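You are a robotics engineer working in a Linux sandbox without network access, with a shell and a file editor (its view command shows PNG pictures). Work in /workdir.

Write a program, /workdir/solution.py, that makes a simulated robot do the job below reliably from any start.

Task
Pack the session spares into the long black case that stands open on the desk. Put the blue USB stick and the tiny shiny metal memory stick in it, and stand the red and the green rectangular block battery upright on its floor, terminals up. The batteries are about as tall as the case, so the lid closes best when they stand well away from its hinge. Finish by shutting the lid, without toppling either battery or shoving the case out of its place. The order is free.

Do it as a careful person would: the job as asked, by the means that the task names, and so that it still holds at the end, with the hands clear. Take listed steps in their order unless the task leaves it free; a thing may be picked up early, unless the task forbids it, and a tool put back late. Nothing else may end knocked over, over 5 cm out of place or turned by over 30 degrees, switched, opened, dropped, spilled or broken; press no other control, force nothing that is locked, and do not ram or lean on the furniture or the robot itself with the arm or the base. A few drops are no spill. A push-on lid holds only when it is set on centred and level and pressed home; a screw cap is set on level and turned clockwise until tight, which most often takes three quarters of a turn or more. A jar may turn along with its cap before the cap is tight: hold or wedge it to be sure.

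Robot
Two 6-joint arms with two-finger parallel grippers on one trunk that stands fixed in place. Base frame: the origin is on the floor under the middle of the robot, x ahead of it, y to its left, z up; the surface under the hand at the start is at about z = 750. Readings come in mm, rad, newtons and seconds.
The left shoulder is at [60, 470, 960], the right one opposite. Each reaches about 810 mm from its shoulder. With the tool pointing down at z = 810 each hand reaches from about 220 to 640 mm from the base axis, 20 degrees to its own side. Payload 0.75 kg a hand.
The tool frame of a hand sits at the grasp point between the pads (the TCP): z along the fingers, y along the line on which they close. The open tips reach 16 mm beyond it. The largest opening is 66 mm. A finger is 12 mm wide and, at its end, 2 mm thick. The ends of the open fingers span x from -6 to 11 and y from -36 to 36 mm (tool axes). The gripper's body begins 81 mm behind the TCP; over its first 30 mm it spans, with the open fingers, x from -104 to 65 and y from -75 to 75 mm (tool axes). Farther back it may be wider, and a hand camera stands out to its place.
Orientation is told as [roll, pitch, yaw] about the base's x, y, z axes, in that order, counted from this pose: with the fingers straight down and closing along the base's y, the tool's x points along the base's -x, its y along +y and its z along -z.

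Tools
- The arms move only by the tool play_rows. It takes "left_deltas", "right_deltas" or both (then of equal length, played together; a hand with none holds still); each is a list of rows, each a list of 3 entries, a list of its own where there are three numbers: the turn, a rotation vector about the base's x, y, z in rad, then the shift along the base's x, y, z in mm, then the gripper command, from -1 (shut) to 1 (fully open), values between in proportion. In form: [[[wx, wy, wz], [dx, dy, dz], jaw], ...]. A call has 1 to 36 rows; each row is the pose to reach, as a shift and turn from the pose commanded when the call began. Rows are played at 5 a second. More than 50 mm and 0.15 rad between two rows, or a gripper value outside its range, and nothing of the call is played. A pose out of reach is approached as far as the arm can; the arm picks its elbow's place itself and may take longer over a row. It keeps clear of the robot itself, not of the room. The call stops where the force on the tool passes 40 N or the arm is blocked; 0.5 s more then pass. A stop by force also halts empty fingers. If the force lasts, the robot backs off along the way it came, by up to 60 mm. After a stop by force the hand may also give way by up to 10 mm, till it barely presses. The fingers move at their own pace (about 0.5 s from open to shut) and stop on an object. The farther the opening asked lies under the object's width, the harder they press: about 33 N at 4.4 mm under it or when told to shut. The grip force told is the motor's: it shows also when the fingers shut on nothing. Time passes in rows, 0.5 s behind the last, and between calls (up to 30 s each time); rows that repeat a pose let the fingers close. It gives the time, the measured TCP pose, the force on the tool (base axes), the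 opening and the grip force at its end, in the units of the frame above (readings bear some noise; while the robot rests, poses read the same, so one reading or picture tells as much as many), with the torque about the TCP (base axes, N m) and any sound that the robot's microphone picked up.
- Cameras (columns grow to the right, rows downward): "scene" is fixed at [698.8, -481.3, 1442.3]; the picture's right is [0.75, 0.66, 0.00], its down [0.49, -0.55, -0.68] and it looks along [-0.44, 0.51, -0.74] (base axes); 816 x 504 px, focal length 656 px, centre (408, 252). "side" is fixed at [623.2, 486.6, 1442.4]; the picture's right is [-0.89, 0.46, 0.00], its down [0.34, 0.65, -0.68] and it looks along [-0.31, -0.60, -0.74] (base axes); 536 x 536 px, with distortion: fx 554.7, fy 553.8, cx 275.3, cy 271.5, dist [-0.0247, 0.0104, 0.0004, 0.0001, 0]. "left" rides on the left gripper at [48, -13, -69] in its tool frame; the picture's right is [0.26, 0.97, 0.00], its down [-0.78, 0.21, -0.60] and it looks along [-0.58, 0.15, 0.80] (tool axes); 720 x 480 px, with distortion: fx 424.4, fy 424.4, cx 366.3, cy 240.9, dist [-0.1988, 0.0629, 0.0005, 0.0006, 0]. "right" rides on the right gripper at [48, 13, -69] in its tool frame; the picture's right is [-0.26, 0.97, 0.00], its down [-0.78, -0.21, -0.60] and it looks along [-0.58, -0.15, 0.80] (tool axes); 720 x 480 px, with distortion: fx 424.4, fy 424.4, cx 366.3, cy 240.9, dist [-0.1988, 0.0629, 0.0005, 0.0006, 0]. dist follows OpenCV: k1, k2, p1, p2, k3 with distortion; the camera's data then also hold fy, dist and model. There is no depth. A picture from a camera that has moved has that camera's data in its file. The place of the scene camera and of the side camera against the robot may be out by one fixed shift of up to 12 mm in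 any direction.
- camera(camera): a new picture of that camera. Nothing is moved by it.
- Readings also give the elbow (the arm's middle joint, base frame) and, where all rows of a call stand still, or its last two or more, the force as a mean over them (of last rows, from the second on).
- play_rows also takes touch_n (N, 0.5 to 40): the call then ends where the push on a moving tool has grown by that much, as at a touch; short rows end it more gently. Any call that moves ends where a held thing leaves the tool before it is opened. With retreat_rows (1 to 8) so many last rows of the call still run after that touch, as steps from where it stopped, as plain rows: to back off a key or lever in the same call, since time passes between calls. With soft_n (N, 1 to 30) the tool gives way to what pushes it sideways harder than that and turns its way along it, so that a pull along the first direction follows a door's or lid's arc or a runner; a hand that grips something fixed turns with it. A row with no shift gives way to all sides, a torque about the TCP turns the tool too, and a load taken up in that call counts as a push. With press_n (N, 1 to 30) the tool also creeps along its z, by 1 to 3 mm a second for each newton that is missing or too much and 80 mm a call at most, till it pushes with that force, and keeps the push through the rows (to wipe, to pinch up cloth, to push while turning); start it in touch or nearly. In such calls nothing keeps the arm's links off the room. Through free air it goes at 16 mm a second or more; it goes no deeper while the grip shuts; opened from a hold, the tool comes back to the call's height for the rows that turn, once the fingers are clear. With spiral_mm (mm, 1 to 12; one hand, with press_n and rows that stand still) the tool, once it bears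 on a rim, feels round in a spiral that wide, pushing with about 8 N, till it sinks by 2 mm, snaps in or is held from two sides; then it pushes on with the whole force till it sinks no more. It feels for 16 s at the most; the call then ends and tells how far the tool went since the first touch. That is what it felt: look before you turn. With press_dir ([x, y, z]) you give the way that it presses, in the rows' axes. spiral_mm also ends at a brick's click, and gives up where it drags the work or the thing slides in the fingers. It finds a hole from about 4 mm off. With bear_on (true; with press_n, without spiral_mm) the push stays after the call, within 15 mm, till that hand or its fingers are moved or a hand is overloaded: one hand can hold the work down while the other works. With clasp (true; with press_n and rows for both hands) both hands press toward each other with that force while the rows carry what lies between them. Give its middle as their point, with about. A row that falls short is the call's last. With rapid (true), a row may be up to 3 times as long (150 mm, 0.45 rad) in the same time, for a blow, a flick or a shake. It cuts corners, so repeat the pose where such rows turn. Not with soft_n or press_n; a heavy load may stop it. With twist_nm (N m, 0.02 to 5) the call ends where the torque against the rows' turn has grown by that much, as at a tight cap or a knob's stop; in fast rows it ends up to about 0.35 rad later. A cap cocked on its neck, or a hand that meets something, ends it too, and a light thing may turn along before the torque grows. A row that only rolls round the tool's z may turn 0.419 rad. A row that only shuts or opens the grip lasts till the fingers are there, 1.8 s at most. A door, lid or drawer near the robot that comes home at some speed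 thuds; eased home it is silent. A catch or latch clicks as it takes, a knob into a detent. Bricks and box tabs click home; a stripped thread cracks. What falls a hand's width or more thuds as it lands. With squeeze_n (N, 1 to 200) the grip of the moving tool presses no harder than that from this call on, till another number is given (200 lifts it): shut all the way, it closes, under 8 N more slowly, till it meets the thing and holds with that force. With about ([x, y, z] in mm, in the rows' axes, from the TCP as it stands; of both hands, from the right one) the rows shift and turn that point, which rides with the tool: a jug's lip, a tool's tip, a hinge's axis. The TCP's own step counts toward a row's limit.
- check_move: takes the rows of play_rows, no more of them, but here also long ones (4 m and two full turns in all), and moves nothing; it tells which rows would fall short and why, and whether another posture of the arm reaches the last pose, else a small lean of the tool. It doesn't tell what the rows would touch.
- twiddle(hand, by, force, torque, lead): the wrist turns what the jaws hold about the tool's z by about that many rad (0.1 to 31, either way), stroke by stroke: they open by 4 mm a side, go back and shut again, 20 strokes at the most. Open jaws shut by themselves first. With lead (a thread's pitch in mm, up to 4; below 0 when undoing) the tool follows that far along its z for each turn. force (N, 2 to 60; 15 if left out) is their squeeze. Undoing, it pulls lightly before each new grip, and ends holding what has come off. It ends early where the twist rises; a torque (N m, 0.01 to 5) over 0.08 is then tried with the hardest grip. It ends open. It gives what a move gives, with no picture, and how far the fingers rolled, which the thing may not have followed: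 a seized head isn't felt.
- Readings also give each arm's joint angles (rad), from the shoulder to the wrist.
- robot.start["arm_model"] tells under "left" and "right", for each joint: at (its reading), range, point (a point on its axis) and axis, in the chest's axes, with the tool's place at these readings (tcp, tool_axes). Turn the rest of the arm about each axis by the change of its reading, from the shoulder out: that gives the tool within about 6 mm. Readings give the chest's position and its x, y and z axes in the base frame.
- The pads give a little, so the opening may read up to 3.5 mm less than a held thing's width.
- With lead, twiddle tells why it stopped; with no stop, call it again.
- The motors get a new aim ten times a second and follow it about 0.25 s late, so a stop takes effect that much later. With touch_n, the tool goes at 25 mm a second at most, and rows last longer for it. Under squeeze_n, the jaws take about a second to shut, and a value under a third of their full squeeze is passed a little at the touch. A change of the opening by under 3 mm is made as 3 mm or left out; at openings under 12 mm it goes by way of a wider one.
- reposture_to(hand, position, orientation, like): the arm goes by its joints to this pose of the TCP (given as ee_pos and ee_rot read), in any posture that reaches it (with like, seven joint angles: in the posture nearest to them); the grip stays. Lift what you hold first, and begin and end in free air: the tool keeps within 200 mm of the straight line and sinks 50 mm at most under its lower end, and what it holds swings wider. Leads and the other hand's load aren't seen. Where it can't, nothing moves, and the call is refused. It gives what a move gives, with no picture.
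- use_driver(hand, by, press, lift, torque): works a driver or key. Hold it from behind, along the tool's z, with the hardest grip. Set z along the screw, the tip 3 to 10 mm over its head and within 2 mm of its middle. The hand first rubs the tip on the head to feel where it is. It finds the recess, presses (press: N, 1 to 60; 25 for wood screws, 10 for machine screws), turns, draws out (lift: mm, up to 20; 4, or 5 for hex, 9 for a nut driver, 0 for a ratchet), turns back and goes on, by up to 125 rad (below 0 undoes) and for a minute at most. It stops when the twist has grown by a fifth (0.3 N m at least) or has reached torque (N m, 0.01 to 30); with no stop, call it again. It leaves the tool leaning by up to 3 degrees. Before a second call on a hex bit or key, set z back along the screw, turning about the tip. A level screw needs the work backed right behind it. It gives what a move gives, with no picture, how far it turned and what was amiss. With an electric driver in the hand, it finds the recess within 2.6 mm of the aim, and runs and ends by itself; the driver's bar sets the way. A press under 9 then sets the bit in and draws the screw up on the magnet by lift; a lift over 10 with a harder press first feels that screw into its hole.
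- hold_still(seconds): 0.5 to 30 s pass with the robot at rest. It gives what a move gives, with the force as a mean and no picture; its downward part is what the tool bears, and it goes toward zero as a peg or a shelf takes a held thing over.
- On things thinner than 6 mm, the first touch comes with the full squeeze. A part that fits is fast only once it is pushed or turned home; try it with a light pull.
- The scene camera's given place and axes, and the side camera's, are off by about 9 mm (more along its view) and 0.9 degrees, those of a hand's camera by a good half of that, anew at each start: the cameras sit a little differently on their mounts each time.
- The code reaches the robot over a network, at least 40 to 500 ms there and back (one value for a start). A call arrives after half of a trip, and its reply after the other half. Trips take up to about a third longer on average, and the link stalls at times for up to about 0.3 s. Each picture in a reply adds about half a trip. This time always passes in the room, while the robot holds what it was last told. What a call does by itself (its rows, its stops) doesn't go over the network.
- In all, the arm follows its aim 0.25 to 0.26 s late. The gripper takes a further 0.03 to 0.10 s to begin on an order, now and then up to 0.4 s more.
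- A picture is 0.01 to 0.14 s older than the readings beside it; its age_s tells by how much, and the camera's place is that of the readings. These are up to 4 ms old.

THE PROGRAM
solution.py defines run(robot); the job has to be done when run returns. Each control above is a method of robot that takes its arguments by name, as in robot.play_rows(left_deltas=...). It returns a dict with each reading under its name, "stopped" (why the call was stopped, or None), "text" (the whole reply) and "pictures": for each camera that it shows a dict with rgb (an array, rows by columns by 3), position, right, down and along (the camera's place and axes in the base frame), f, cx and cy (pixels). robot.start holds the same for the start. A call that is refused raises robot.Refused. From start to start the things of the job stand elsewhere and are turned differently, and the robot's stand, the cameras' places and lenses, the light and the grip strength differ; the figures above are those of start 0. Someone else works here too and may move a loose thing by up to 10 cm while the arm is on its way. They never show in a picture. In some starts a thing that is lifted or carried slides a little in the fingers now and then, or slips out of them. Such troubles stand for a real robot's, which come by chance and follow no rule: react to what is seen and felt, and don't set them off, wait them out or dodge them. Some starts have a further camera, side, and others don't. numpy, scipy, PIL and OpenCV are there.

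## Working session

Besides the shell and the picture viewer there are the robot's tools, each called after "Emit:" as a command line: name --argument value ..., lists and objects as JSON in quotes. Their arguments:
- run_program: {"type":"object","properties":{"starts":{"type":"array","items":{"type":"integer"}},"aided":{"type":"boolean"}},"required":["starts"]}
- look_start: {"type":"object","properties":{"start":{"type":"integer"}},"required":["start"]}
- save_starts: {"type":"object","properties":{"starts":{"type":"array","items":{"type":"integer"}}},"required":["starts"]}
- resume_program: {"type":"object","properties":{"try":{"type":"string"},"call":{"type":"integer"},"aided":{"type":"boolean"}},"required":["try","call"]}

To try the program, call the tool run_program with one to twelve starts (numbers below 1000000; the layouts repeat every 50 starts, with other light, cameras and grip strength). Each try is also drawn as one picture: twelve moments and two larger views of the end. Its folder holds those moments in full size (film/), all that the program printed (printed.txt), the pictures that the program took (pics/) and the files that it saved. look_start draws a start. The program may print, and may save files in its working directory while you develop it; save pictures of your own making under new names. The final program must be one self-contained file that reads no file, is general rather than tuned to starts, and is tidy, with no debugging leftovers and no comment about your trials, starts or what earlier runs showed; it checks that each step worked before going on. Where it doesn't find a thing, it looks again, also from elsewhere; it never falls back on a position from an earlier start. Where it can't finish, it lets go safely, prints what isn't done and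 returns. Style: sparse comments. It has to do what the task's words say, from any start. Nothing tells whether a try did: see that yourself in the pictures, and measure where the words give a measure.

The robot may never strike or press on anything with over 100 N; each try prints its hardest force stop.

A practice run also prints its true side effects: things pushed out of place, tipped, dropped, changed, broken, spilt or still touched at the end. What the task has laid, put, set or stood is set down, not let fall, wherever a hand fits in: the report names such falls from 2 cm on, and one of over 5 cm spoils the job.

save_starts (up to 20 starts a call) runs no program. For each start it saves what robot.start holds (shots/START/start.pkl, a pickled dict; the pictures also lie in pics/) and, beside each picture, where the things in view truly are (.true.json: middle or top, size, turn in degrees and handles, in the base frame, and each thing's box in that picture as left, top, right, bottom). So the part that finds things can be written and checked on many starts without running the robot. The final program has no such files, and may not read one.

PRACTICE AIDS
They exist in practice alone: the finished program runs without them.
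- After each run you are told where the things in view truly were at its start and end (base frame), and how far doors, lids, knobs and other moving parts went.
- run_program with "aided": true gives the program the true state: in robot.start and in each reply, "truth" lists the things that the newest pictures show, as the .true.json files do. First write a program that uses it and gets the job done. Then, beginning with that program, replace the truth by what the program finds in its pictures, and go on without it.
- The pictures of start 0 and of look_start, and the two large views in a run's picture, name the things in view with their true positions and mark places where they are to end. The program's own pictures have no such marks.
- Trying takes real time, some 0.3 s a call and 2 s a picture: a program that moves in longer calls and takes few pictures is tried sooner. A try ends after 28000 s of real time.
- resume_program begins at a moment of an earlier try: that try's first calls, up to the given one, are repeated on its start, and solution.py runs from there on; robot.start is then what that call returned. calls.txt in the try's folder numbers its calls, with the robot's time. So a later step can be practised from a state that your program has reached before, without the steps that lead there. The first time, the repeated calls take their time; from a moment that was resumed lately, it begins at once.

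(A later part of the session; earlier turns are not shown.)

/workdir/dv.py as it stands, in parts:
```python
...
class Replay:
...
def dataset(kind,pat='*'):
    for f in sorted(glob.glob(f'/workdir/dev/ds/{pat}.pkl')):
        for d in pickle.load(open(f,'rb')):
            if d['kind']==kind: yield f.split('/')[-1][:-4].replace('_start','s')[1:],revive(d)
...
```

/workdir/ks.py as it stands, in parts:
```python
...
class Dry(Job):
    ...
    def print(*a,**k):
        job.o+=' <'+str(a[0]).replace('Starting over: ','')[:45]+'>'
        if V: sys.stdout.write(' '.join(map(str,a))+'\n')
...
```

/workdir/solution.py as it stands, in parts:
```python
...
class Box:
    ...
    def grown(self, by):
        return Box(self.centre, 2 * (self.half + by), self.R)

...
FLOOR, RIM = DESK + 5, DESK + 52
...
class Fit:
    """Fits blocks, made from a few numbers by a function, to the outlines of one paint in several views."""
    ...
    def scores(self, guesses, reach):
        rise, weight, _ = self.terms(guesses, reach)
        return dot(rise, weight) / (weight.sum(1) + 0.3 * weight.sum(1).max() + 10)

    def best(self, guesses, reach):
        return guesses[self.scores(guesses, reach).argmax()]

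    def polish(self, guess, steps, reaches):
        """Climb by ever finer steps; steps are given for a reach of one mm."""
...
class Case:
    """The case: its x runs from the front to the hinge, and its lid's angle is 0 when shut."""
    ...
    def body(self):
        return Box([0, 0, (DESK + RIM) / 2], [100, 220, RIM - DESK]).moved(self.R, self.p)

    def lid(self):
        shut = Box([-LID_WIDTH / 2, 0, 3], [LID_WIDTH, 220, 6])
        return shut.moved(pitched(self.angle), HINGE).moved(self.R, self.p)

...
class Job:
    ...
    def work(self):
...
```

Emit:
run_program --starts '[2,14,23,17,18]' --aided true

```text
start 2: the program ran to its end; ended at 1179 s after 481 calls; force stops 1, the hardest at 40 N; side effects: block battery tipped; block battery tipped; picture: runs/016_start2/film.png
truly, at the start (base frame, mm): usb stick middle [403.0, -369.0, 754.0], turned 1.0 degrees; microphone case inside top [430.0, -50.0, 755.0], turned -90.0 degrees; memory stick middle [525.0, -114.0, 752.0], turned -121.0 degrees; block battery middle [463.0, 119.0, 774.0], turned 111.0 degrees; block battery middle [590.0, 90.0, 774.0], turned 30.0 degrees; microphone case lid middle [505.0, -50.0, 848.0], turned to 115.0 degrees (shut 0.0, open 115.0); microphone case middle [430.0, -50.0, 776.0], turned -90.0 degrees; percussion shaker middle [665.0, 135.0, 805.0], turned -90.0 degrees; touch stylus middle [640.0, -1.0, 754.0], turned -85.0 degrees; cassette middle [655.0, 240.0, 755.0], turned -96.0 degrees
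truly, at the end (base frame, mm): memory stick middle [506.0, -62.0, 752.0], turned -150.0 degrees; block battery middle [491.0, 178.0, 763.0], turned -119.0 degrees; block battery middle [403.0, 171.0, 763.0], turned 37.0 degrees; microphone case lid middle [433.0, -55.0, 805.0], turned to -0.0 degrees (shut 0.0, open 115.0); microfibre cloth middle [520.0, -599.0, 753.0], its own corners [[355.0, -430.0, 753.0], [353.0, -753.0, 754.0], [676.0, -761.0, 753.0], [678.0, -438.0, 755.0]], 100% lying open; microphone case middle [435.0, -55.0, 776.0], turned -93.0 degrees; cassette middle [670.0, 370.0, 755.0], turned -86.0 degrees; mug middle [675.0, 520.0, 797.0], turned 50.0 degrees; cassette middle [655.0, 240.0, 755.0], turned -96.0 degrees; percussion shaker middle [665.0, 135.0, 805.0], turned -90.0 degrees
truly, parts that move: microphone case lid turns from 0 (shut) to 115 (open) degrees: 115 at the start, -0 to 115 on the way, -0 at the end; tape stop key slides from 0 (shut) to 4 (open) mm: -0 at the start, -0 to -0 on the way, -0 at the end; tape play key slides from 0 (shut) to 4 (open) mm: -0 at the start, -0 to -0 on the way, -0 at the end; tape rewind key slides from 0 (shut) to 4 (open) mm: -0 at the start, -0 to -0 on the way, -0 at the end
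Starting over: the USB stick is not where it was
Starting over: the memory stick was missed
Starting over: the memory stick was missed
Starting over: the memory stick was missed
Starting over: the memory stick was missed
Starting over: the memory stick is out of reach
Starting over: the red battery came down on something
Starting over: the red battery came down on something
Starting over: the red battery came down on something
Starting over: the red battery came down on something
Starting over: the green battery came down on something
Starting over: stopped in row 10 (left hand): the force on the tool passed its limit at 40 N (the readings are from after the stop); the commanded pose is now the measured one
Not done: the red battery is not packed.
Not done: the green battery is not packed.
Not done: the memory stick is not packed.
Not done: the lid is not shut.

start 14: the program ran to its end; ended at 880 s after 357 calls; force stops 0; side effects: none; picture: runs/016_start14/film.png
truly, at the start (base frame, mm): usb stick middle [328.0, -167.0, 754.0], turned 93.0 degrees; microphone case inside top [380.0, 0.0, 755.0], turned -90.0 degrees; memory stick middle [555.0, -306.0, 752.0], turned 111.0 degrees; block battery middle [315.0, 158.0, 774.0], turned -170.0 degrees; block battery middle [468.0, 144.0, 774.0], turned -65.0 degrees; microphone case lid middle [455.0, 0.0, 848.0], turned to 115.0 degrees (shut 0.0, open 115.0); microphone case middle [380.0, 0.0, 776.0], turned -90.0 degrees; percussion shaker middle [615.0, 185.0, 805.0], turned -90.0 degrees; touch stylus middle [590.0, 49.0, 754.0], turned -85.0 degrees; cassette middle [605.0, 290.0, 755.0], turned -96.0 degrees; screen cleaning pad middle [685.0, 70.0, 764.0], turned -98.0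 degrees; yellow patch lead middle [680.0, -164.0, 769.0]
truly, at the end (base frame, mm): microphone case lid middle [379.0, 0.0, 806.0], turned to 1.1 degrees (shut 0.0, open 115.0); microfibre cloth middle [470.0, -549.0, 753.0], its own corners [[305.0, -380.0, 753.0], [303.0, -703.0, 754.0], [626.0, -711.0, 753.0], [628.0, -388.0, 755.0]], 100% lying open; cassette middle [605.0, 290.0, 755.0], turned -96.0 degrees; cassette middle [620.0, 420.0, 755.0], turned -86.0 degrees; mug middle [625.0, 570.0, 797.0], turned 50.0 degrees; percussion shaker middle [615.0, 185.0, 805.0], turned -90.0 degrees; microphone case middle [381.0, 0.0, 776.0], turned -89.0 degrees; tape stop key middle [722.0, 376.0, 795.0], slid to -0.0 (shut 0.0, open 4.0); tape play key middle [722.0, 420.0, 795.0], slid to -0.0 (shut 0.0, open 4.0); rechargeable battery middle [700.0, 300.0, 761.0], turned 0.0 degrees; rechargeable battery middle [700.0, 268.0, 761.0], turned 0.0 degrees; battery tray middle [700.0, 270.0, 758.0], turned -90.0 degrees; green patch lead middle [699.0, -266.0, 771.0]
truly, parts that move: microphone case lid turns from 0 (shut) to 115 (open) degrees: 115 at the start, 1 to 115 on the way, 1.1 at the end; tape stop key slides from 0 (shut) to 4 (open) mm: -0 at the start, -0 to -0 on the way, -0 at the end; cassette lid turns from 0 (shut) to 100 (open) degrees: -0 at the start, -0 to -0 on the way, -0 at the end; tape rewind key slides from 0 (shut) to 4 (open) mm: -0 at the start, -0 to -0 on the way, -0 at the end; tape play key slides from 0 (shut) to 4 (open) mm: -0 at the start, -0 to -0 on the way, -0 at the end
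Starting over: the USB stick is not where it was
Starting over: the memory stick does not show where it was put
Starting over: the memory stick does not show where it was put
Starting over: the memory stick does not show where it was put
Starting over: the memory stick is out of reach
Not done: the memory stick is not packed.

start 23: the program ran to its end; ended at 354 s after 159 calls; force stops 0; side effects: none; picture: runs/016_start23/film.png
truly, at the start (base frame, mm): usb stick middle [468.0, -355.0, 754.0], turned 80.0 degrees; microphone case inside top [480.0, -50.0, 755.0], turned -90.0 degrees; memory stick middle [573.0, -109.0, 752.0], turned -138.0 degrees; block battery middle [482.0, 173.0, 774.0], turned -151.0 degrees; block battery middle [507.0, 129.0, 774.0], turned 59.0 degrees; microphone case lid middle [555.0, -50.0, 848.0], turned to 115.0 degrees (shut 0.0, open 115.0); microphone case middle [480.0, -50.0, 776.0], turned -90.0 degrees; percussion shaker middle [715.0, 135.0, 805.0], turned -90.0 degrees
truly, at the end (base frame, mm): microphone case lid middle [480.0, -53.0, 806.0], turned to 1.1 degrees (shut 0.0, open 115.0); microfibre cloth middle [570.0, -599.0, 753.0], its own corners [[405.0, -430.0, 753.0], [403.0, -753.0, 754.0], [726.0, -761.0, 753.0], [728.0, -438.0, 755.0]], 100% lying open; microphone case middle [482.0, -53.0, 776.0], turned -90.0 degrees
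truly, parts that move: microphone case lid turns from 0 (shut) to 115 (open) degrees: 115 at the start, 1 to 115 on the way, 1.1 at the end
Starting over: the memory stick was missed

start 17: the program ran to its end; ended at 299 s after 121 calls; force stops 0; side effects: none; picture: runs/016_start17/film.png
truly, at the start (base frame, mm): usb stick middle [448.0, -189.0, 754.0], turned 65.0 degrees; microphone case inside top [430.0, 0.0, 755.0], turned -90.0 degrees; memory stick middle [557.0, -167.0, 752.0], turned -132.0 degrees; block battery middle [387.0, 170.0, 774.0], turned -32.0 degrees; block battery middle [526.0, 135.0, 774.0], turned 34.0 degrees; microphone case lid middle [505.0, 0.0, 848.0], turned to 115.0 degrees (shut 0.0, open 115.0); microphone case middle [430.0, 0.0, 776.0], turned -90.0 degrees; percussion shaker middle [665.0, 185.0, 805.0], turned -90.0 degrees; touch stylus middle [640.0, 50.0, 754.0], turned -85.0 degrees; cassette middle [655.0, 290.0, 755.0], turned -96.0 degrees
truly, at the end (base frame, mm): microphone case lid middle [429.0, 1.0, 806.0], turned to 1.1 degrees (shut 0.0, open 115.0); microfibre cloth middle [521.0, -549.0, 753.0], its own corners [[355.0, -379.0, 753.0], [353.0, -703.0, 754.0], [676.0, -711.0, 753.0], [678.0, -388.0, 755.0]], 100% lying open; cassette middle [655.0, 290.0, 755.0], turned -96.0 degrees; cassette middle [670.0, 420.0, 755.0], turned -86.0 degrees; percussion shaker middle [665.0, 185.0, 805.0], turned -90.0 degrees; mug middle [675.0, 570.0, 797.0], turned 50.0 degrees; microphone case middle [431.0, 1.0, 776.0], turned -90.0 degrees
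truly, parts that move: microphone case lid turns from 0 (shut) to 115 (open) degrees: 115 at the start, 1 to 115 on the way, 1.1 at the end

start 18: the program ran to its end; ended at 387 s after 143 calls; force stops 0; side effects: none; picture: runs/016_start18/film.png
truly, at the start (base frame, mm): usb stick middle [599.0, -126.0, 754.0], turned -163.0 degrees; microphone case inside top [480.0, 0.0, 755.0], turned -90.0 degrees; memory stick middle [580.0, -188.0, 752.0], turned -103.0 degrees; block battery middle [414.0, 223.0, 774.0], turned 68.0 degrees; block battery middle [531.0, 183.0, 774.0], turned -81.0 degrees; microphone case lid middle [555.0, 0.0, 848.0], turned to 115.0 degrees (shut 0.0, open 115.0); microphone case middle [480.0, 0.0, 776.0], turned -90.0 degrees
truly, at the end (base frame, mm): usb stick middle [572.0, -52.0, 754.0], turned 166.0 degrees; microphone case lid middle [478.0, 3.0, 806.0], turned to 1.1 degrees (shut 0.0, open 115.0); microfibre cloth middle [571.0, -549.0, 753.0], its own corners [[405.0, -379.0, 753.0], [403.0, -703.0, 754.0], [726.0, -711.0, 753.0], [728.0, -388.0, 755.0]], 100% lying open; cassette middle [705.0, 290.0, 755.0], turned -96.0 degrees; microphone case middle [480.0, 3.0, 776.0], turned -90.0 degrees
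truly, parts that move: microphone case lid turns from 0 (shut) to 115 (open) degrees: 115 at the start, 1 to 115 on the way, 1.1 at the end
Starting over: the USB stick is not where it was
Starting over: the USB stick is out of reach
Starting over: the USB stick is out of reach
Not done: the USB stick is not packed.
```

```bash
cd /workdir && cut -c1-200 runs/016_start2/out.txt | head -150
```

```text
 14  16s case [431.7 -46.8   0.6 115. ] 23.29
 14  16s find the red battery ((0.88 [462.  121.8 774. ]) (0.23 [459.8 130.  763. ]))
 14  16s find the green battery ((0.84 [589.   94.5 774. ]) (0.31 [596.2  81.5 759. ]))
 14  16s find the USB stick ((0.83 [ 402.8 -367.   754.5]) (0.22 [646.5 247.2 754.5]))
 14  16s find the memory stick ((0.80 [ 526.5 -110.   752.5]) (0.49 [647.2 345.8 752.5]))
 14  16s choose the USB stick True 1.00 ((1.10 0.12 right False))
 15  40s      T usb s [ -27. -319.  754.] 1.00 0 true-est 
 15  40s      T memor [ 95. -64. 752.] -121.00 0 true-est 
 15  40s      T block [ 33. 169. 774.] 111.00 0 true-est 
 15  40s      T block [160. 140. 774.] 30.00 0 true-est 
 15  40s      T (microphone case lid 115.00)
 15  40s      T (430.00 -50.00 776.00 -90.00)
 16  40s confirm the USB stick 0.95 [0.  0.8 0. ]
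 18  44s      T usb s [  57. -280.  754.] 2.00 0 true-est 
 19  44s confirm the USB stick 0.01 [-10. -10.   0.]
 19  44s TROUBLE the USB stick is not where it was
 34  64s case [431.8 -48.3   1.3 115. ] 20.75
 34  64s find the red battery ((0.82 [462.5 122.  774. ]) (0.25 [467.2 113.2 763. ]))
 34  64s find the green battery ((0.82 [588.8  95.  774. ]) (0.35 [596.   82.5 759. ]))
 34  64s find the USB stick ((0.84 [ 486.5 -326.2  754.5]) (0.22 [649.2 272.  754.5]))
 34  64s find the memory stick ((0.82 [ 526.8 -109.2  752.5]) (0.42 [645.2 -35.2 752.5]))
 34  64s choose the USB stick True 1.00 ((1.13 0.14 right False))
 36  77s confirm the USB stick 0.95 [0. 0. 0.]
 39  80s confirm the USB stick 0.95 [0. 0. 0.]
 41  84s at grasp [-0.4  0.  -1.4] 0.02 34.00
 42  86s      T usb s [  57. -280.  755.] 2.00 0 true-est 
 42  86s gap 16.90 18.00
 43  89s      T usb s [  65. -281.  821.] 2.00 1 true-est [ 8.7 -0.7  1.2]
 44  97s      T usb s [ -9. -52. 825.] -180.00 0 true-est [-8.8 -2.3  0.4]
 45  98s      T usb s [-10. -52. 823.] -180.00 1 true-est [-9.3 -2.1  0.3]
 47  98s watch 0.00 9247
 48 102s      T usb s [-10. -52. 770.] -179.00 0 true-est [-9.3 -2.3  0. ]
 49 103s      T usb s [-10. -51. 759.] -179.00 0 true-est [-9.  -1.1  0.2]
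 49 103s down [-0.7  0.3 -0.7] (2.50 2.90 6.10) 0.98 16.90
 50 106s put [ -0.3 -50.2 759.5]
 52 114s choose the memory stick True 1.00 ((9.28 5.17 right True))
 56 125s watch 0.00 14739
 58 136s      T (microphone case lid 37.20)
 59 140s      T (microphone case lid 8.50)
 60 146s      T (microphone case lid 7.20)
 61 146s confirm the memory stick 0.61 [0.5 0.8 0. ]
 62 150s      T (microphone case lid 6.60)
 63 152s      T (microphone case lid 6.40)
 64 152s confirm the memory stick 0.59 [0.2 0.8 0. ]
 65 154s      T (microphone case lid 6.10)
 66 155s      T (microphone case lid 6.00)
 67 157s      T (microphone case lid 5.90)
 68 158s      T (microphone case lid 5.80)
 68 158s at grasp [1.6 0.5 2.1] 4.81 47.26
 69 161s      T usb s [-10. -52. 759.] -179.00 0 true-est 
 69 161s      T memor [ 89. -55. 752.] -142.00 1 true-est 
 69 161s      T (microphone case lid 5.50)
 69 161s gap 0.00 12.00
 69 161s TROUBLE the memory stick was missed
 70 163s      T memor [ 89. -55. 752.] -142.00 0 true-est 
 70 163s      T (microphone case lid 5.40)
 71 165s      T memor [ 87. -56. 752.] -142.00 0 true-est 
 71 165s      T (microphone case lid 5.20)
 72 171s      T (microphone case lid 5.10)
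 73 179s      T usb s [ -9.1 -52.2 759. ] 180.00 0 true-est 
 73 179s      T (microphone case lid 72.70)
 73 179s      T (432.00 -52.00 776.00 -91.00)
 74 183s      T (microphone case lid 105.50)
 75 186s      T (microphone case lid 107.80)
 90 210s case [425.3 -49.    0.5 115. ] 12.04
 90 210s find the red battery ((0.84 [462.2 122.8 774. ]) (0.25 [464.8 112.5 759. ]))
 90 210s find the green battery ((0.82 [588.8  96.  774. ]) (0.35 [596.8  83.5 759. ]))
 90 210s find the memory stick ((0.80 [518.8 -99.5 752.5]) (0.39 [645.5 -34.5 752.5]))
 90 210s choose the memory stick True 1.00 ((8.08 3.91 right True))
 94 229s watch 0.00 12352
 96 239s      T (microphone case lid 35.20)
 97 243s      T (microphone case lid 6.90)
 98 249s      T (microphone case lid 5.70)
 99 249s confirm the memory stick 0.44 [ 1.8 -0.8  0. ]
102 255s confirm the memory stick 0.46 [ 0.5 -0.8  0. ]
103 258s      T (microphone case lid 4.80)
105 260s      T (microphone case lid 4.70)
106 261s at grasp [0.1 0.2 0.7] 3.69 39.55
107 263s      T usb s [ -9.1 -52.2 759. ] -180.00 0 true-est 
107 263s      T memor [ 82.8 -46.6 752. ] -151.00 0 true-est 
107 263s gap 0.00 12.00
107 263s TROUBLE the memory stick was missed
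108 265s      T memor [ 80.7 -40.6 752. ] -153.00 0 true-est 
111 281s      T usb s [-10.2 -51.4 759. ] 178.00 0 true-est 
111 281s      T (microphone case lid 66.90)
111 281s      T (436.00 -53.00 776.00 -92.00)
112 285s      T (microphone case lid 97.70)
113 288s      T (microphone case lid 99.80)
128 312s case [440.2 -49.7  -1.5 115. ] 10.94
128 312s find the red battery ((0.77 [462.2 123.5 774. ]) (0.25 [464.8 112.5 759. ]))
128 312s find the green battery ((0.82 [589.2  96.  774. ]) (0.35 [596.8  84.  759. ]))
128 312s find the memory stick ((0.81 [514.2 -87.  752.5]) (0.40 [645.5 -34.  752.5]))
128 312s choose the memory stick True 1.00 ((11.02 6.96 right True))
132 329s watch 0.00 12939
133 332s      T (microphone case lid 97.60)
133 332s      T (435.00 -53.00 776.00 -92.00)
134 340s   !! None click
134 340s      T (microphone case lid -0.00)
137 349s confirm the memory stick 0.59 [1.5 0.  0. ]
140 353s confirm the memory stick 0.38 [ 1.8 -2.5  0. ]
144 359s      T usb s [-10.2 -52.4 759. ] 178.00 0 true-est 
144 359s at grasp [ 0.1 -0.5  1.4] 6.15 34.48
145 362s      T memor [ 76.  -27.4 752. ] -166.00 0 true-est 
145 362s      T (436.00 -54.00 776.00 -92.00)
145 362s gap 0.00 12.00
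145 362s TROUBLE the memory stick was missed
146 363s      T memor [ 74.8 -21.4 752. ] -160.00 0 true-est 
149 379s      T (435.00 -54.00 776.00 -92.00)
166 411s case [432.5 -40.8  -1.8 115. ] 6.87
166 411s find the red battery ((0.86 [462.2 123.5 774. ]) (0.26 [464.5 112.5 759. ]))
166 411s find the green battery ((0.83 [589.2  96.2 774. ]) (0.36 [596.8  84.2 759. ]))
166 411s find the memory stick ((0.76 [511.2 -71.5 752.5]) (0.38 [646.  -33.5 752.5]))
166 411s choose the memory stick True 1.00 ((9.33 5.45 right True))
170 427s watch 0.00 10821
174 447s      T (436.00 -55.00 776.00 -92.00)
175 447s confirm the memory stick 0.57 [1. 0. 0.]
177 451s      T (435.00 -55.00 776.00 -92.00)
178 451s confirm the memory stick 0.66 [0.5 0.  0. ]
179 454s at grasp [-0.3  0.8  1.1] 5.93 34.48
180 456s      T memor [ 71.3  -7.5 752. ] -154.00 0 true-est 
180 456s gap 0.00 12.00
180 456s TROUBLE the memory stick was missed
181 458s      T memor [ 71.2  -4.5 752. ] -151.00 0 true-est 
201 506s case [432.5 -42.2  -1.8 115. ] 6.33
201 506s find the red battery ((0.86 [462.2 123.8 774. ]) (0.25 [467.5 114.5 763. ]))
201 506s find the green battery ((0.82 [589.2  96.8 774. ]) (0.37 [596.8  84.5 759. ]))
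201 506s find the memory stick ((0.64 [507.  -54.8 752.5]) (0.40 [646.  -33.5 752.5]))
201 506s choose the memory stick True 1.00 ()
201 506s choose the memory stick True 0.40 ()
201 506s choose the memory stick False 1.00 ()
201 506s choose the memory stick False 0.40 ()
201 506s TROUBLE the memory stick is out of reach
215 534s case [432.5 -42.2  -1.3 115. ] 6.46
215 534s find the red battery ((0.85 [462.2 123.8 774. ]) (0.26 [464.5 113.5 763. ]))
215 534s find the green battery ((0.83 [589.  97. 774.]) (0.36 [596.8  84.5 759. ]))
215 534s find the memory stick ((0.70 [507.  -55.  752.5]) (0.47 [646.5 348.  752.5]))
215 534s choose the red battery True 1.00 ((3.26 1.27 left False))
217 548s confirm the red battery 0.94 [-0.8  0.8  0. ]
220 554s confirm the red battery 0.86 [ 0.5 -0.5  0. ]
221 557s at grasp [ 0.3 -0.7 -0.2] 1.16 34.00
222 560s      T block [ 21.9 174.9 774. ] 110.00 0 true-est 
222 560s gap 16.50 18.00
223 563s      T block [ 13.1 196.6 832. ] 110.00 1 true-est [-3.9  7.   1.1]
224 567s      T block [-25.4  39.1 848. ] 179.00 0 true-est [-2.9  9.7  0.4]
225 568s      T block [-24.3  38.2 842. ] 179.00 0 true-est [-2.5  9.4  0.8]
226 569s      T block [-24.4  40.2 841. ] 178.00 0 true-est [-3.   9.4  0.8]
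227 570s      T block [-24.4  40.2 840. ] 178.00 0 true-est [-2.7  9.1  1. ]
229 570s watch 0.00 8618
230 574s      T block [-17.1  31.4 832. ] 178.00 1 true-est [-4.8  9.6  1.6]
230 574s down [ 8.4 -7.4 51.6] (6.00 -13.00 26.90) 1.70 16.50
```

View /workdir/runs/016_start2/film.png

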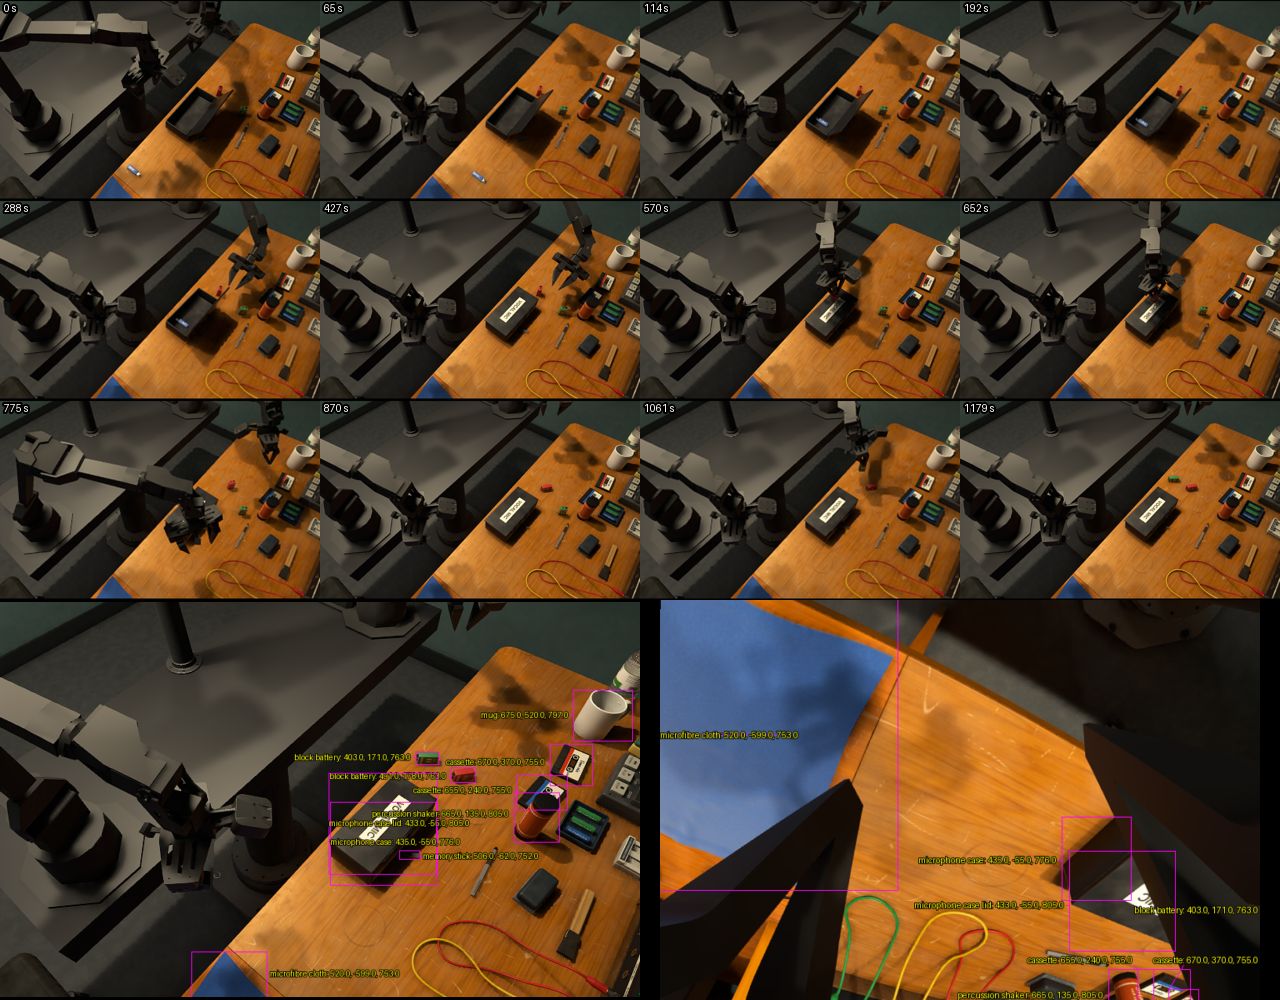

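```bash
cd /workdir && cut -c1-160 runs/016_start2/out.txt | sed -n '150,330p' | grep -v "find the\|choose" | head -90; echo; grep -v "find the" runs/016_start23/out.txt | cut -c1-160 | sed -n '15,75p'
```

```text
230 574s down [ 8.4 -7.4 51.6] (6.00 -13.00 26.90) 1.70 16.50
230 574s TROUBLE the red battery came down on something
231 577s      T block [-35.2  33.8 876. ] 178.00 1 true-est [-5.3  9.1  2.1]
232 581s      T block [ 44.8 236.7 846. ] 108.00 4 true-est [-4.2  7.2  1.9]
233 582s      T block [ 44.7 237.7 843. ] 108.00 4 true-est [-4.4  8.1  1.2]
234 585s      T block [ 46.7 237.8 791. ] 108.00 4 true-est [-4.6  7.   2. ]
234 585s down [ 1.3  0.9 15. ] (3.50 -2.90 5.30) 0.02 16.50
235 587s      T block [ 40.3 248.6 774. ] 54.00 0 true-est [-10.6  18.  -14.6]
235 587s put [ 50.  229.9 774. ]
251 612s case [432.5 -41.5  -1.  115. ] 6.70
253 628s confirm the red battery 0.78 [ 0.2 -0.8  0. ]
256 634s confirm the red battery 0.71 [0.5 0.  0. ]
260 641s at grasp [-0.8 -1.2 -2.1] 0.16 34.00
261 643s      T block [ 39.3 249.5 774. ] 54.00 0 true-est 
261 643s gap 16.50 18.00
262 646s      T block [ 30.6 240.2 839. ] 54.00 1 true-est [-6.8  9.   1. ]
263 649s      T block [-20.4  39.3 847. ] -2.00 1 true-est [-7.3  9.7 -2.9]
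264 650s      T block [-19.4  39.3 842. ] -2.00 1 true-est [-7.2  9.5 -3.3]
265 651s      T block [-22.4  39.2 836. ] -2.00 0 true-est [-7.   9.  -2.4]
266 652s      T block [-22.4  40.2 832. ] -2.00 0 true-est [-7.9  9.4 -3.7]
268 652s watch 0.00 7394
269 656s      T block [-12.   29.6 832. ] -2.00 1 true-est [-7.6 10.2 -2.2]
269 656s down [  8.8 -10.2  55.2] (9.50 -16.20 29.90) 3.71 16.50
269 656s TROUBLE the red battery came down on something
270 659s      T block [-25.1  32.1 877. ] -2.00 1 true-est [-7.5  9.7 -2.8]
271 663s      T block [ 43.7 238.7 842. ] 53.00 3 true-est [-6.8  9.2 -4.3]
272 664s      T block [ 42.7 238.6 841. ] 53.00 3 true-est [-6.7  9.4 -3.3]
273 665s      T block [ 43.7 237.7 840. ] 53.00 3 true-est [-6.8  9.4 -4.3]
274 666s      T block [ 42.6 241.6 837. ] 53.00 3 true-est [-6.9  9.4 -3.9]
275 669s      T block [ 44.7 238.7 781. ] 53.00 4 true-est [-7.5  9.7 -3.7]
276 670s      T block [ 46.7 237.8 775. ] 53.00 3 true-est [-6.7  8.7 -3.2]
276 670s down [ 3.4 -1.   4.2] (1.20 -1.10 11.10) 0.01 16.50
277 672s      T block [ 45.7 237.7 774. ] 53.00 0 true-est [-5.7  8.   2.3]
277 672s put [ 50.  230.1 774. ]
278 675s      T block [ 44.7 237.7 774. ] 53.00 0 true-est 
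293 699s case [433.2 -42.2  -1.  115. ] 6.61
295 715s confirm the red battery 0.78 [ 0.  -0.8  0. ]
298 720s confirm the red battery 0.78 [0. 0. 0.]
299 724s at grasp [ 0.3 -1.3  0.3] 0.16 34.00
300 726s gap 16.50 18.00
301 729s      T block [ 35.  230.4 832. ] 53.00 1 true-est [-6.2  9.4  0.1]
302 733s      T block [-20.4  39.3 849. ] -2.00 1 true-est [-6.7  8.8  0.6]
303 734s      T block [-19.4  38.3 843. ] -2.00 0 true-est [-6.4  8.8  0.6]
305 734s watch 0.00 7376
306 737s      T memor [ 70.2  -4.6 752. ] -150.00 0 true-est [ 75.5 -23.4 -78.6]
306 737s      T block [-12.   28.6 832. ] -2.00 1 true-est [-6.7  9.7  1.4]
306 737s down [  8.  -10.8  51.8] (3.40 -4.80 29.90) 3.36 16.50
306 737s TROUBLE the red battery came down on something
307 741s      T block [-25.1  32.1 868. ] -2.00 1 true-est [-6.3  8.8  1.1]
308 744s      T block [ 43.8 234.7 849. ] 51.00 3 true-est [-6.6  8.6  1.1]
309 746s      T block [ 43.7 239.7 846. ] 51.00 3 true-est [-5.3  8.7  1.6]
310 747s      T block [ 44.7 239.7 845. ] 52.00 4 true-est [-5.8  8.9  1. ]
311 748s      T block [ 45.7 238.7 844. ] 52.00 3 true-est [-5.7  9.   1. ]
312 751s      T block [ 42.7 237.6 785. ] 51.00 3 true-est [-6.1  8.2  1.4]
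313 752s      T block [ 43.7 237.7 775. ] 51.00 3 true-est [-5.7  8.3  1.1]
313 752s down [-0.6 -0.7 -0.1] (4.00 -4.20 6.50) 0.01 16.50
314 754s      T block [ 42.7 238.6 774. ] 52.00 0 true-est [-5.6  9.1  3.8]
314 754s put [ 50.  230.1 774. ]
330 782s case [433.2 -42.2  -1.3 115. ] 6.72
332 797s confirm the red battery 0.78 [ 0.5 -0.2  0. ]
335 803s confirm the red battery 0.78 [0. 0. 0.]
339 810s at grasp [ 2.1 -1.   0. ] 0.16 34.00
340 812s      T block [ 43.7 237.7 775. ] 51.00 0 true-est 
340 812s gap 16.50 18.00
341 815s      T block [ 31.1 228.2 834. ] 52.00 1 true-est [-5.   8.4  1.5]
342 818s      T block [-23.3  36.2 851. ] -2.00 0 true-est [-6.3  9.3  1.5]
343 820s      T block [-25.4  40.1 841. ] -3.00 1 true-est [-6.1 10.1  1. ]
344 821s      T block [-24.4  40.2 844. ] -2.00 1 true-est [-6.4  9.8  1.6]
346 821s watch 0.00 7638
347 824s      T block [-14.1  31.5 832. ] -2.00 1 true-est [-6.5  9.9  1.7]
347 824s down [ 9.6 -8.  51.4] (2.60 -6.00 28.50) 2.89 16.50
347 824s TROUBLE the red battery came down on something
348 828s      T block [-25.3  36.1 876. ] -2.00 1 true-est [-6.1  9.9  2.1]
349 832s      T block [ 44.7 238.7 843. ] 50.00 4 true-est [-3.8  8.1  2.3]
350 833s      T block [ 46.7 237.8 846. ] 51.00 4 true-est [-4.8  8.6  2. ]
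351 834s      T block [ 43.7 239.7 842. ] 50.00 4 true-est [-4.4  8.1  3.1]
352 835s      T block [ 45.7 238.7 846. ] 50.00 4 true-est [-4.8  8.8  1.4]
353 838s      T block [ 47.8 236.8 791. ] 51.00 3 true-est [-4.3  8.7  1.8]
353 838s down [ 1.9 -2.  15.2] (4.50 -4.20 4.10) 0.01 16.50
354 840s      T block [ 30.4 217.2 763. ] 49.00 90 true-est [-21.1 -11.4 -24.4]
354 840s put [ 50.  230.1 774. ]
370 867s case [433.3 -42.3  -1.3 115. ] 6.13
377 895s ends (0.45 1.00)
378 900s      T (680.00 640.00 960.00 -90.00)
380 911s confirm the red battery 0.94 [0.  0.2 0. ]
383 915s confirm the red battery 0.95 [0. 0. 0.]
384 918s at grasp [ 0.1  0.7 -0.1] 0.00 34.00
385 920s      T block [ 29.4 218.2 763. ] -42.00 90 true-est 
385 920s gap 16.50 18.00
386 924s      T block [ 27.4 219.1 822. ] -30.00 90 true-est [-6.4  7.  -0.1]

 24  55s      T usb s [ -7. -52. 822.] -180.00 1 true-est [-7.4 -1.2 -2.7]
 25  56s      T usb s [ -7. -50. 821.] 180.00 2 true-est [-7.9 -1.7 -3.7]
 26  58s      T usb s [-10. -53. 818.] 180.00 1 true-est [-8.5 -1.6 -3.8]
 27  59s      T usb s [-10. -51. 817.] 180.00 1 true-est [-7.6 -2.  -3.6]
 29  59s watch 0.00 9085
 30  62s      T usb s [ -4. -54. 767.] 179.00 2 true-est [-6.9 -2.8 -2.6]
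 31  63s      T usb s [ -4. -53. 760.] 179.00 2 true-est [-7.2 -2.4 -2.4]
 31  63s down [ 3.4 -0.5  3. ] (1.50 2.70 9.20) 1.00 16.80
 32  65s      T usb s [ -4. -53. 759.] 179.00 0 true-est [-7.4 -0.8 -0.8]
 32  65s put [ -0.3 -50.1 759.5]
 34  74s choose the memory stick True 1.00 ((12.22 6.85 right True))
 40  83s watch 0.00 12916
 42  94s      T (microphone case lid 30.00)
 43  97s      T (microphone case lid 6.60)
 44 101s      T (microphone case lid 5.60)
 45 101s confirm the memory stick 0.89 [ 0.2 -1.   0. ]
 48 104s confirm the memory stick 0.91 [0.2 0.  0. ]
 49 107s      T memor [ 101. -132.  752.] -111.00 0 true-est 
 50 108s      T usb s [ -4. -53. 759.] 180.00 0 true-est 
 52 110s at grasp [1.5 0.1 2.4] 6.52 39.55
 53 112s gap 0.00 12.00
 53 112s TROUBLE the memory stick was missed
 55 116s      T (microphone case lid 5.50)
 56 120s      T (479.00 -50.00 776.00 -90.00)
 57 128s      T usb s [ -4. -53. 759.] 179.00 0 true-est 
 57 128s      T (microphone case lid 85.90)
 57 128s      T (481.00 -53.00 776.00 -90.00)
 58 131s      T (microphone case lid 110.50)
 59 134s      T (microphone case lid 112.70)
 74 158s case [476.3 -52.5  -0.3 115. ] 22.64
 74 158s choose the memory stick True 1.00 ((4.86 1.10 right False))
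 76 176s confirm the memory stick 0.93 [0. 1. 0.]
 79 184s confirm the memory stick 0.94 [-0.5  0.2  0. ]
 83 190s at grasp [ 2.5 -0.2  1.9] 1.31 28.00
 84 192s      T memor [ 102. -129.  752.] -112.00 0 true-est 
 84 192s gap 10.90 12.00
 85 195s      T memor [  80. -163.  793.] -110.00 1 true-est [-0.7  0.3 -0.6]
 86 203s      T memor [  -4. -119.  838.] 84.00 40 true-est [-0.3  0.3 -2.5]
 87 207s      T memor [  1. -70. 833.] 164.00 33 true-est [ 0.2  0.1 -3.5]
 88 208s      T memor [ -1. -69. 827.] 164.00 33 true-est [-0.3 -0.3 -3.3]
 90 208s watch 0.00 9518
 91 211s      T memor [ -1. -72. 773.] 164.00 34 true-est [ 1.  -0.2 -2.8]
 92 212s      T memor [  1. -72. 767.] 164.00 32 true-est [ 0.5 -0.7 -3.4]
 92 212s down [ 0.7 -1.2  3.3] (3.10 3.00 9.10) 3.24 10.50
 93 214s      T memor [ -2. -76. 757.] 162.00 0 true-est [-1.  -3.4 -8.2]
 93 214s      T (microphone case lid 112.80)
 93 214s put [ -0.3 -70.1 757.5]
 95 222s choose the red battery True 1.00 ((6.22 1.50 left False))
 97 227s confirm the red battery 0.81 [-0.8  0.   0. ]
100 233s confirm the red battery 0.87 [0. 0. 0.]
104 238s at grasp [ 1.2 -1.4  1.7] 1.36 34.00
105 240s      T block [  2. 225. 775.] -150.00 0 true-est 
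105 240s gap 16.40 18.00
106 244s      T block [-24. 214. 829.] -150.00 1 true-est [ 2.2 -0.2 -0.7]
107 247s      T block [-14.  30. 847.] 170.00 2 true-est [ 2.1  0.4 -1.1]
108 248s      T block [-15.  29. 843.] 170.00 1 true-est [ 2.7 -0.6 -1.8]
109 249s      T block [-16.  30. 837.] 170.00 1 true-est [ 2.4 -0.6 -0.9]
110 250s      T block [-17.  31. 836.] 170.00 1 true-est [ 1.6  0.  -1.7]
112 250s watch 0.00 10431
113 253s      T block [-16.  28. 790.] 170.00 2 true-est [ 2.3  0.4 -2.4]
114 255s      T block [-16.  27. 781.] 170.00 2 true-est [ 1.9 -0.1 -1.5]
```

```bash
cd /workdir && cut -c1-170 runs/016_start14/out.txt | grep -v "find the [rgU]" | sed -n '20,150p'
```

```text
 77 195s find the memory stick ((0.76 [ 564.  -304.8  752.5]) (0.40 [355.2 -79.1 757.5]))
 78 200s choose the USB stick True 1.00 ((0.92 0.11 right False))
 80 202s confirm the USB stick 0.95 [0. 0. 0.]
 83 206s confirm the USB stick 0.95 [0. 0. 0.]
 84 208s at grasp [-0.2  0.2  0.1] 0.02 34.00
 85 210s gap 16.90 18.00
 86 213s      T usb s [ -38. -218.  819.] 91.00 0 true-est [ 1.1  7.3 -0.5]
 87 217s      T usb s [ -6. -51. 819.] 180.00 1 true-est [-6.6 -0.1 -3.9]
 89 217s watch 0.00 7656
 90 220s      T usb s [ -8. -50. 765.] -180.00 1 true-est [-7.  -0.2 -4. ]
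 91 221s      T usb s [ -6. -48. 760.] -180.00 1 true-est [-5.3 -0.9 -3.5]
 91 221s down [-0.7  2.7  4.1] (-0.20 -1.30 9.10) 0.81 16.90
 92 224s      T usb s [ -6. -48. 759.] -180.00 0 true-est [-5.1  1.2  0.6]
 92 224s put [ -0.  -50.  759.5]
 94 232s choose the memory stick True 1.00 ((2.75 1.00 right False))
 96 239s confirm the memory stick 0.93 [0. 0. 0.]
 99 245s confirm the memory stick 0.94 [0. 0. 0.]
101 248s at grasp [ 0.9 -0.4 -1.1] 0.83 30.82
102 256s      T memor [ 177. -306.  753.] 122.00 0 true-est 
102 256s gap 10.80 12.00
103 259s      T memor [ 167. -293.  815.] 122.00 1 true-est [ 1.8  1.4 -0.1]
104 264s      T memor [  7. -11. 821.] 180.00 1 true-est [ 0.5  1.1 -2.3]
105 265s      T memor [  7.  -6. 820.] 180.00 0 true-est [-0.   0.7 -3.2]
106 266s      T memor [  6. -11. 818.] 180.00 1 true-est [ 0.7 -0.4 -2.7]
108 266s watch 0.00 7221
109 269s      T memor [  6. -11. 764.] 180.00 1 true-est [ 0.7 -1.  -4. ]
110 270s      T memor [  6. -10. 757.] 180.00 1 true-est [ 0.5 -1.1 -3.5]
110 270s down [-0.5  1.   2.5] (2.30 4.60 9.30) 1.75 10.80
111 272s      T memor [  6.  -9. 757.] 180.00 0 true-est [ 0.1 -0.1 -3.6]
111 272s      T (381.00 -1.00 776.00 -90.00)
111 272s put [  6.  -10.  757.5]
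112 275s      T usb s [ -6. -48. 759.] -180.00 0 true-est 
112 275s      T memor [  6. -10. 757.] -180.00 0 true-est 
112 275s      T (380.00 -1.00 776.00 -90.00)
113 280s choose the red battery True 1.00 ((1.50 0.55 left False) (10.29 5.95 right False))
115 289s confirm the red battery 0.68 [0.8 0.8 0. ]
118 293s confirm the red battery 0.59 [0.5 0.  0. ]
121 298s at grasp [-0.4  0.3 -1.3] 0.43 34.00
122 300s      T block [-66. 162. 775.] -172.00 0 true-est 
122 300s gap 16.50 18.00
123 303s      T block [-50. 162. 839.] -171.00 0 true-est [-2.1  0.3  0.1]
124 305s      T block [-23.  30. 845.] -180.00 0 true-est [-0.9  0.9 -0.7]
125 306s      T block [-23.  31. 842.] 180.00 0 true-est [-0.6  1.3 -0.5]
127 306s watch 0.00 8307
128 309s      T block [-22.  33. 787.] 180.00 1 true-est [-0.5  1.3 -1. ]
129 310s      T block [-22.  32. 779.] 180.00 1 true-est [-0.7  1.4 -0.1]
129 310s down [0.7 0.4 0.1] (4.90 -5.90 9.30) 1.15 16.50
130 312s      T block [-22.  32. 779.] 180.00 0 true-est [-1.   1.2  1.8]
130 312s put [-22.   30.2 779. ]
132 320s choose the green battery True 1.00 ((5.82 2.64 left False) (4.37 1.15 left True))
136 334s watch 0.00 8920
138 344s      T memor [  6. -10. 757.] 180.00 0 true-est 
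138 344s      T (microphone case lid 36.60)
139 348s      T (microphone case lid 8.30)
140 351s      T (microphone case lid 7.70)
141 351s confirm the green battery 0.79 [0. 1. 0.]
142 356s      T (microphone case lid 7.20)
143 358s      T (microphone case lid 7.10)
144 358s confirm the green battery 0.76 [0.  0.2 0. ]
145 360s      T (microphone case lid 6.90)
145 360s at grasp [ 0.2 -0.  -0.7] 1.15 34.00
146 362s      T block [ 89. 146. 774.] -66.00 0 true-est 
146 362s      T (microphone case lid 6.70)
146 362s gap 16.50 18.00
147 365s      T block [ 88. 147. 836.] -66.00 0 true-est [-1.2  2.1 -0.6]
147 365s      T (microphone case lid 6.60)
148 367s      T block [ 49. 230. 844.] -35.00 0 true-est [-1.   1.5  0.6]
148 367s      T (microphone case lid 6.50)
149 375s      T usb s [ -6.8 -46.9 759. ] -179.00 0 true-est [ -57.  -275.8  -85.8]
149 375s      T memor [  5.8  -9.1 757. ] -179.00 0 true-est [ -44.4 -238.   -87.8]
149 375s      T block [-22.4  32.4 779. ] -179.00 0 true-est [ -72.6 -196.5  -65.8]
149 375s      T block [ 51.  227.1 845. ] -35.00 0 true-est [ 0.8 -1.8  0.2]
149 375s      T (microphone case lid 74.70)
149 375s      T (382.00 1.00 776.00 -89.00)
150 379s      T block [ 51.  227.1 846. ] -35.00 0 true-est [ 0.9 -1.9  0.3]
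150 379s      T (microphone case lid 107.00)
151 381s      T (microphone case lid 109.40)
152 387s      T block [ 51.  227.1 847. ] -35.00 1 true-est [ 0.6 -1.6 -0.4]
153 390s      T block [-10.6  80.2 846. ] -90.00 0 true-est [-0.5 -0.8  0.7]
154 391s      T block [ -8.6  79.2 843. ] -90.00 0 true-est [-0.3 -0.5 -0.2]
155 392s      T block [-11.6  81.2 838. ] -90.00 0 true-est [-0.4 -0.5 -0.2]
156 393s      T block [-11.7  77.2 844. ] -90.00 0 true-est [-0.9 -1.5 -0.2]
158 393s watch 0.61 8240
159 396s      T block [ -9.6  79.2 789. ] -90.00 0 true-est [-0.1 -1.1  0.3]
160 398s      T block [ -9.6  79.2 779. ] -90.00 1 true-est [-0.6  0.1 -0.6]
160 398s down [ 1.  -0.8  0.6] (3.20 -4.80 7.40) 2.01 16.50
161 400s      T block [ -9.6  79.2 779. ] -90.00 0 true-est [-0.5 -1.7  1.2]
161 400s put [-10.1  80.1 779. ]
168 414s inspect the red battery 0.85
168 414s inspect the green battery 1.00
168 414s inspect the USB stick 0.65
168 414s inspect the memory stick 0
170 416s inspect the memory stick 0
170 416s TROUBLE the memory stick does not show where it was put
185 439s case [377.8   1.5   1.5 115. ] 8.15
185 439s find the memory stick ((0.36 [599.   11.  752.5]) (0.33 [592.5  85.8 752.5]))
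189 452s find the memory stick ((0.36 [599.   11.5 752.5]) (0.33 [592.5  85.5 752.5]))
201 494s find the memory stick ((0.80 [391.8  -8.5 757.5]) (0.36 [599.   11.5 752.5]))
203 502s find the memory stick ((0.80 [391.8  -8.5 757.5]) (0.36 [599.   11.5 752.5]))
204 510s choose the memory stick True 1.00 ((5.70 3.65 right False))
206 516s confirm the memory stick 0.62 [0. 2. 0.]
209 520s confirm the memory stick 0.76 [0. 0. 0.]
210 523s      T block [-21.4  32.4 779. ] -179.00 0 true-est 
211 524s      T block [-21.4  32.4 779. ] -179.00 0 true-est 
211 524s      T (microphone case lid 109.50)
211 524s      T (382.00 2.00 776.00 -89.00)
212 525s      T usb s [ -6.8 -47.9 759. ] -179.00 0 true-est 
212 525s      T memor [  5.8 -10.1 757. ] -179.00 0 true-est 
212 525s      T block [ -9.6  78.2 779. ] -90.00 0 true-est 
212 525s      T (microphone case lid 109.70)
213 526s      T block [-21.4  32.4 779. ] -179.00 0 true-est 
213 526s      T (381.00 0.00 776.00 -89.00)
213 526s at grasp [0.5 0.7 1.8] 4.04 34.48
214 533s      T usb s [ -6.8 -47.9 759. ] -179.00 0 true-est 
214 533s      T memor [  5.8 -11.1 757. ] -159.00 0 true-est 
214 533s      T (microphone case lid 110.20)
214 533s      T (381.00 2.00 776.00 -89.00)
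214 533s gap 11.00 12.00
215 536s      T memor [ -9.6 -34.8 807. ] -159.00 1 true-est [-9.1 -0.6 -0.5]
216 538s      T memor [-17.3 -18.7 828. ] -178.00 14 true-est [-8.5  0.1  0.3]
217 538s      T memor [-15.3 -19.7 825. ] -178.00 14 true-est [-9.3 -0.1 -0.2]
219 538s watch 0.00 4564
220 542s      T memor [-14.4 -20.8 772. ] -178.00 14 true-est [-8.4  0.5 -0.3]
221 543s      T memor [-13.4 -20.8 763. ] -178.00 14 true-est [-8.3  0.2  0.7]
221 543s down [ 1.1 -1.  -0.1] (1.60 2.80 5.90) 2.04 10.80
222 544s      T memor [-14.4 -20.8 757. ] -178.00 0 true-est [-9.6 -0.1 -5.4]
222 544s put [ -6.  -19.9 757.5]
228 560s inspect the red battery 1.00
228 560s inspect the green battery 0.93
228 560s inspect the USB stick 0.65
228 560s inspect the memory stick 0
```

```bash
cd /workdir && cat > ds2.py <<'E'
"""collect the survey views of a run (all explores), by replaying"""
exec(open('dv.py').read())
def strip(o):
    n=type(o).__name__
    if n=='View': return ('V',{k:(bool(v) if k=='arm' else v) for k,v in o.__dict__.items() if k not in('paints','grain','bare','reading','grain_pose')})
    if n in('Case','Box'): return (n,dict(o.__dict__))
    if isinstance(o,list): return [strip(x) for x in o]
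    return o
for run in sys.argv[2:]:
    s=open(f'/workdir/runs/{run}/solution.py').read().split('import pickle,traceback')[0]
    G={'say':lambda *a:None,'__name__':'sol'}; exec(compile(s,'s','exec'),G)
    rp=Replay(run,int(sys.argv[1])); job=G['Job'](rp); out=[]; f=G['Scene'].find_case
    def g(self,views):
        f(self,views); T={}
        for n,kw,r in rp.L[:rp.n+1]:
            for t in r.get('truth') or []: T[t['name']]=t
        out.append(dict(kind='survey',n=rp.n,views=strip(list(views)),case=strip(self.case),truth=list(T.values())))
    G['Scene'].find_case=g
    try: job.work()
    except End as e: pass
    pickle.dump(out,open(f'/workdir/dev/ds/{run}_sv.pkl','wb')); print(run,len(out))
E
export OMP_NUM_THREADS=1; (python ds2.py 170 016_start2 016_start23 > dev/a.txt 2>&1 & python ds2.py 190 016_start14 016_start18 > dev/b.txt 2>&1; wait); cat dev/a.txt dev/b.txt
cat > t15.py <<'E'
exec(open('dv.py').read())
np.set_printoptions(precision=1,suppress=True,linewidth=200,sign=' ')
def blocks(guesses):
    case = Case(guesses.T)
    return [case.body().grown(-0.75), case.lid().grown(-0.75)]
for run,d in dataset('survey','*_sv'):
    T={t['name']:t for t in d['truth']}; c=T['microphone case']; tr=np.array([*c['centre'][:2],c['yaw']+90,T['microphone case lid']['now']])
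    o=f'{run} {d["n"]} true {tr} '
    V=d['views']; last=[v for v in V if not v.arm]+[[v for v in V if v.name=='left'][-1]]
    for views in (V,last):
        fit=Fit(blocks,views,'black',False,RIM-7)
        g=np.tile(d['case'].numbers,(14,1)); g[:,3]=np.radians(np.r_[0,60:121:5])
        g=fit.polish(fit.best(g,6),[1,1,.006,.012],[3,1.5,.7])
        o+=f'| {g*[1,1,57.3,57.3]-tr} {100*fit.scores(g[None],4.)[0]:.1f} '
    print(o,len(last))
E
python t15.py
```

```text
Starting over: the USB stick is not where it was
Starting over: the memory stick was missed
Starting over: the memory stick was missed
Starting over: the memory stick was missed
016_start2 5
Starting over: the memory stick was missed
016_start23 2
Starting over: the USB stick is not where it was
Starting over: the memory stick does not show where it was put
016_start14 3
Starting over: the USB stick is not where it was
Starting over: the USB stick is out of reach
Starting over: the USB stick is out of reach
Not done: the USB stick is not packed.
016_start18 4
16s14_sv 14 true [ 380.    0.    0.  115.] | [ 0.8 -0.8  0.6  2.6] 15.2 | [ 6.7 -2.3  1.8 -0.5] 10.4  3
16s14_sv 61 true [ 380.    0.    0.  115.] | [ 1.5  0.   0.8  2.1] 13.2 | [ 6.8 -1.5  1.8 -0.5] 11.9  3
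16s14_sv 185 true [ 382.     1.     1.   109.4] | [ 1.1  0.5  0.5  2.4] 11.8 | [ 5.5 -2.4  1.3  0.5] 10.8  3
16s18_sv 14 true [ 480.    0.    0.  115.] | [ 0.8  4.5  0.   0.6] 21.0 | [ 3.   3.   0.  -0.5] 17.6  3
16s18_sv 55 true [ 480.    0.    0.  115.] | [ 0.8  4.5  0.   1. ] 20.4 | [ 3.   3.7  0.   0. ] 18.4  3
16s18_sv 69 true [ 480.    0.    0.  115.] | [ 1.5  4.5  0.5  0.5] 19.9 | [ 3.   3.7  0.   0. ] 18.6  3
16s18_sv 83 true [ 480.    0.    0.  115.] | [ 1.5  3.8  0.5  0.5] 19.6 | [ 3.   3.7  0.   0. ] 18.1  3
16s23_sv 14 true [480. -50.   0. 115.] | [-5.2  0.2  0.   1. ] 24.0 | [-4.5  0.2  0.3  1. ] 25.5  3
16s23_sv 74 true [481.  -53.    0.  112.7] | [-4.7 -0.2 -0.   1.3] 23.4 | [-4.  -1.   0.2  1.3] 24.8  3
16s2_sv 14 true [430. -50.   0. 115.] | [ 0.9  3.2  0.6  0.6] 23.4 | [ 2.4  0.2  1.1  0. ] 30.2  3
16s2_sv 34 true [430. -50.   0. 115.] | [ 2.5  1.   1.3 -0.5] 20.4 | [ 2.5  1.   1.3  0. ] 28.8  3
16s2_sv 90 true [432.  -52.   -1.  107.8] | [ 1.6  2.2  1.6  0.5] 18.9 | [ 2.3  1.5  1.5  0.5] 27.0  3
16s2_sv 128 true [436.  -53.   -2.   99.8] | [ 1.2  4.8  0.5  0.4] 18.1 | [   3.5    4.8    0.5 -106.5] 33.3  3
16s2_sv 166 true [435. -54.  -2.  -0.] | [  7.2  13.2   0.7 -12.7] 17.1 | [ -3.3   2.6   0.7 101. ] 15.1  3
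```

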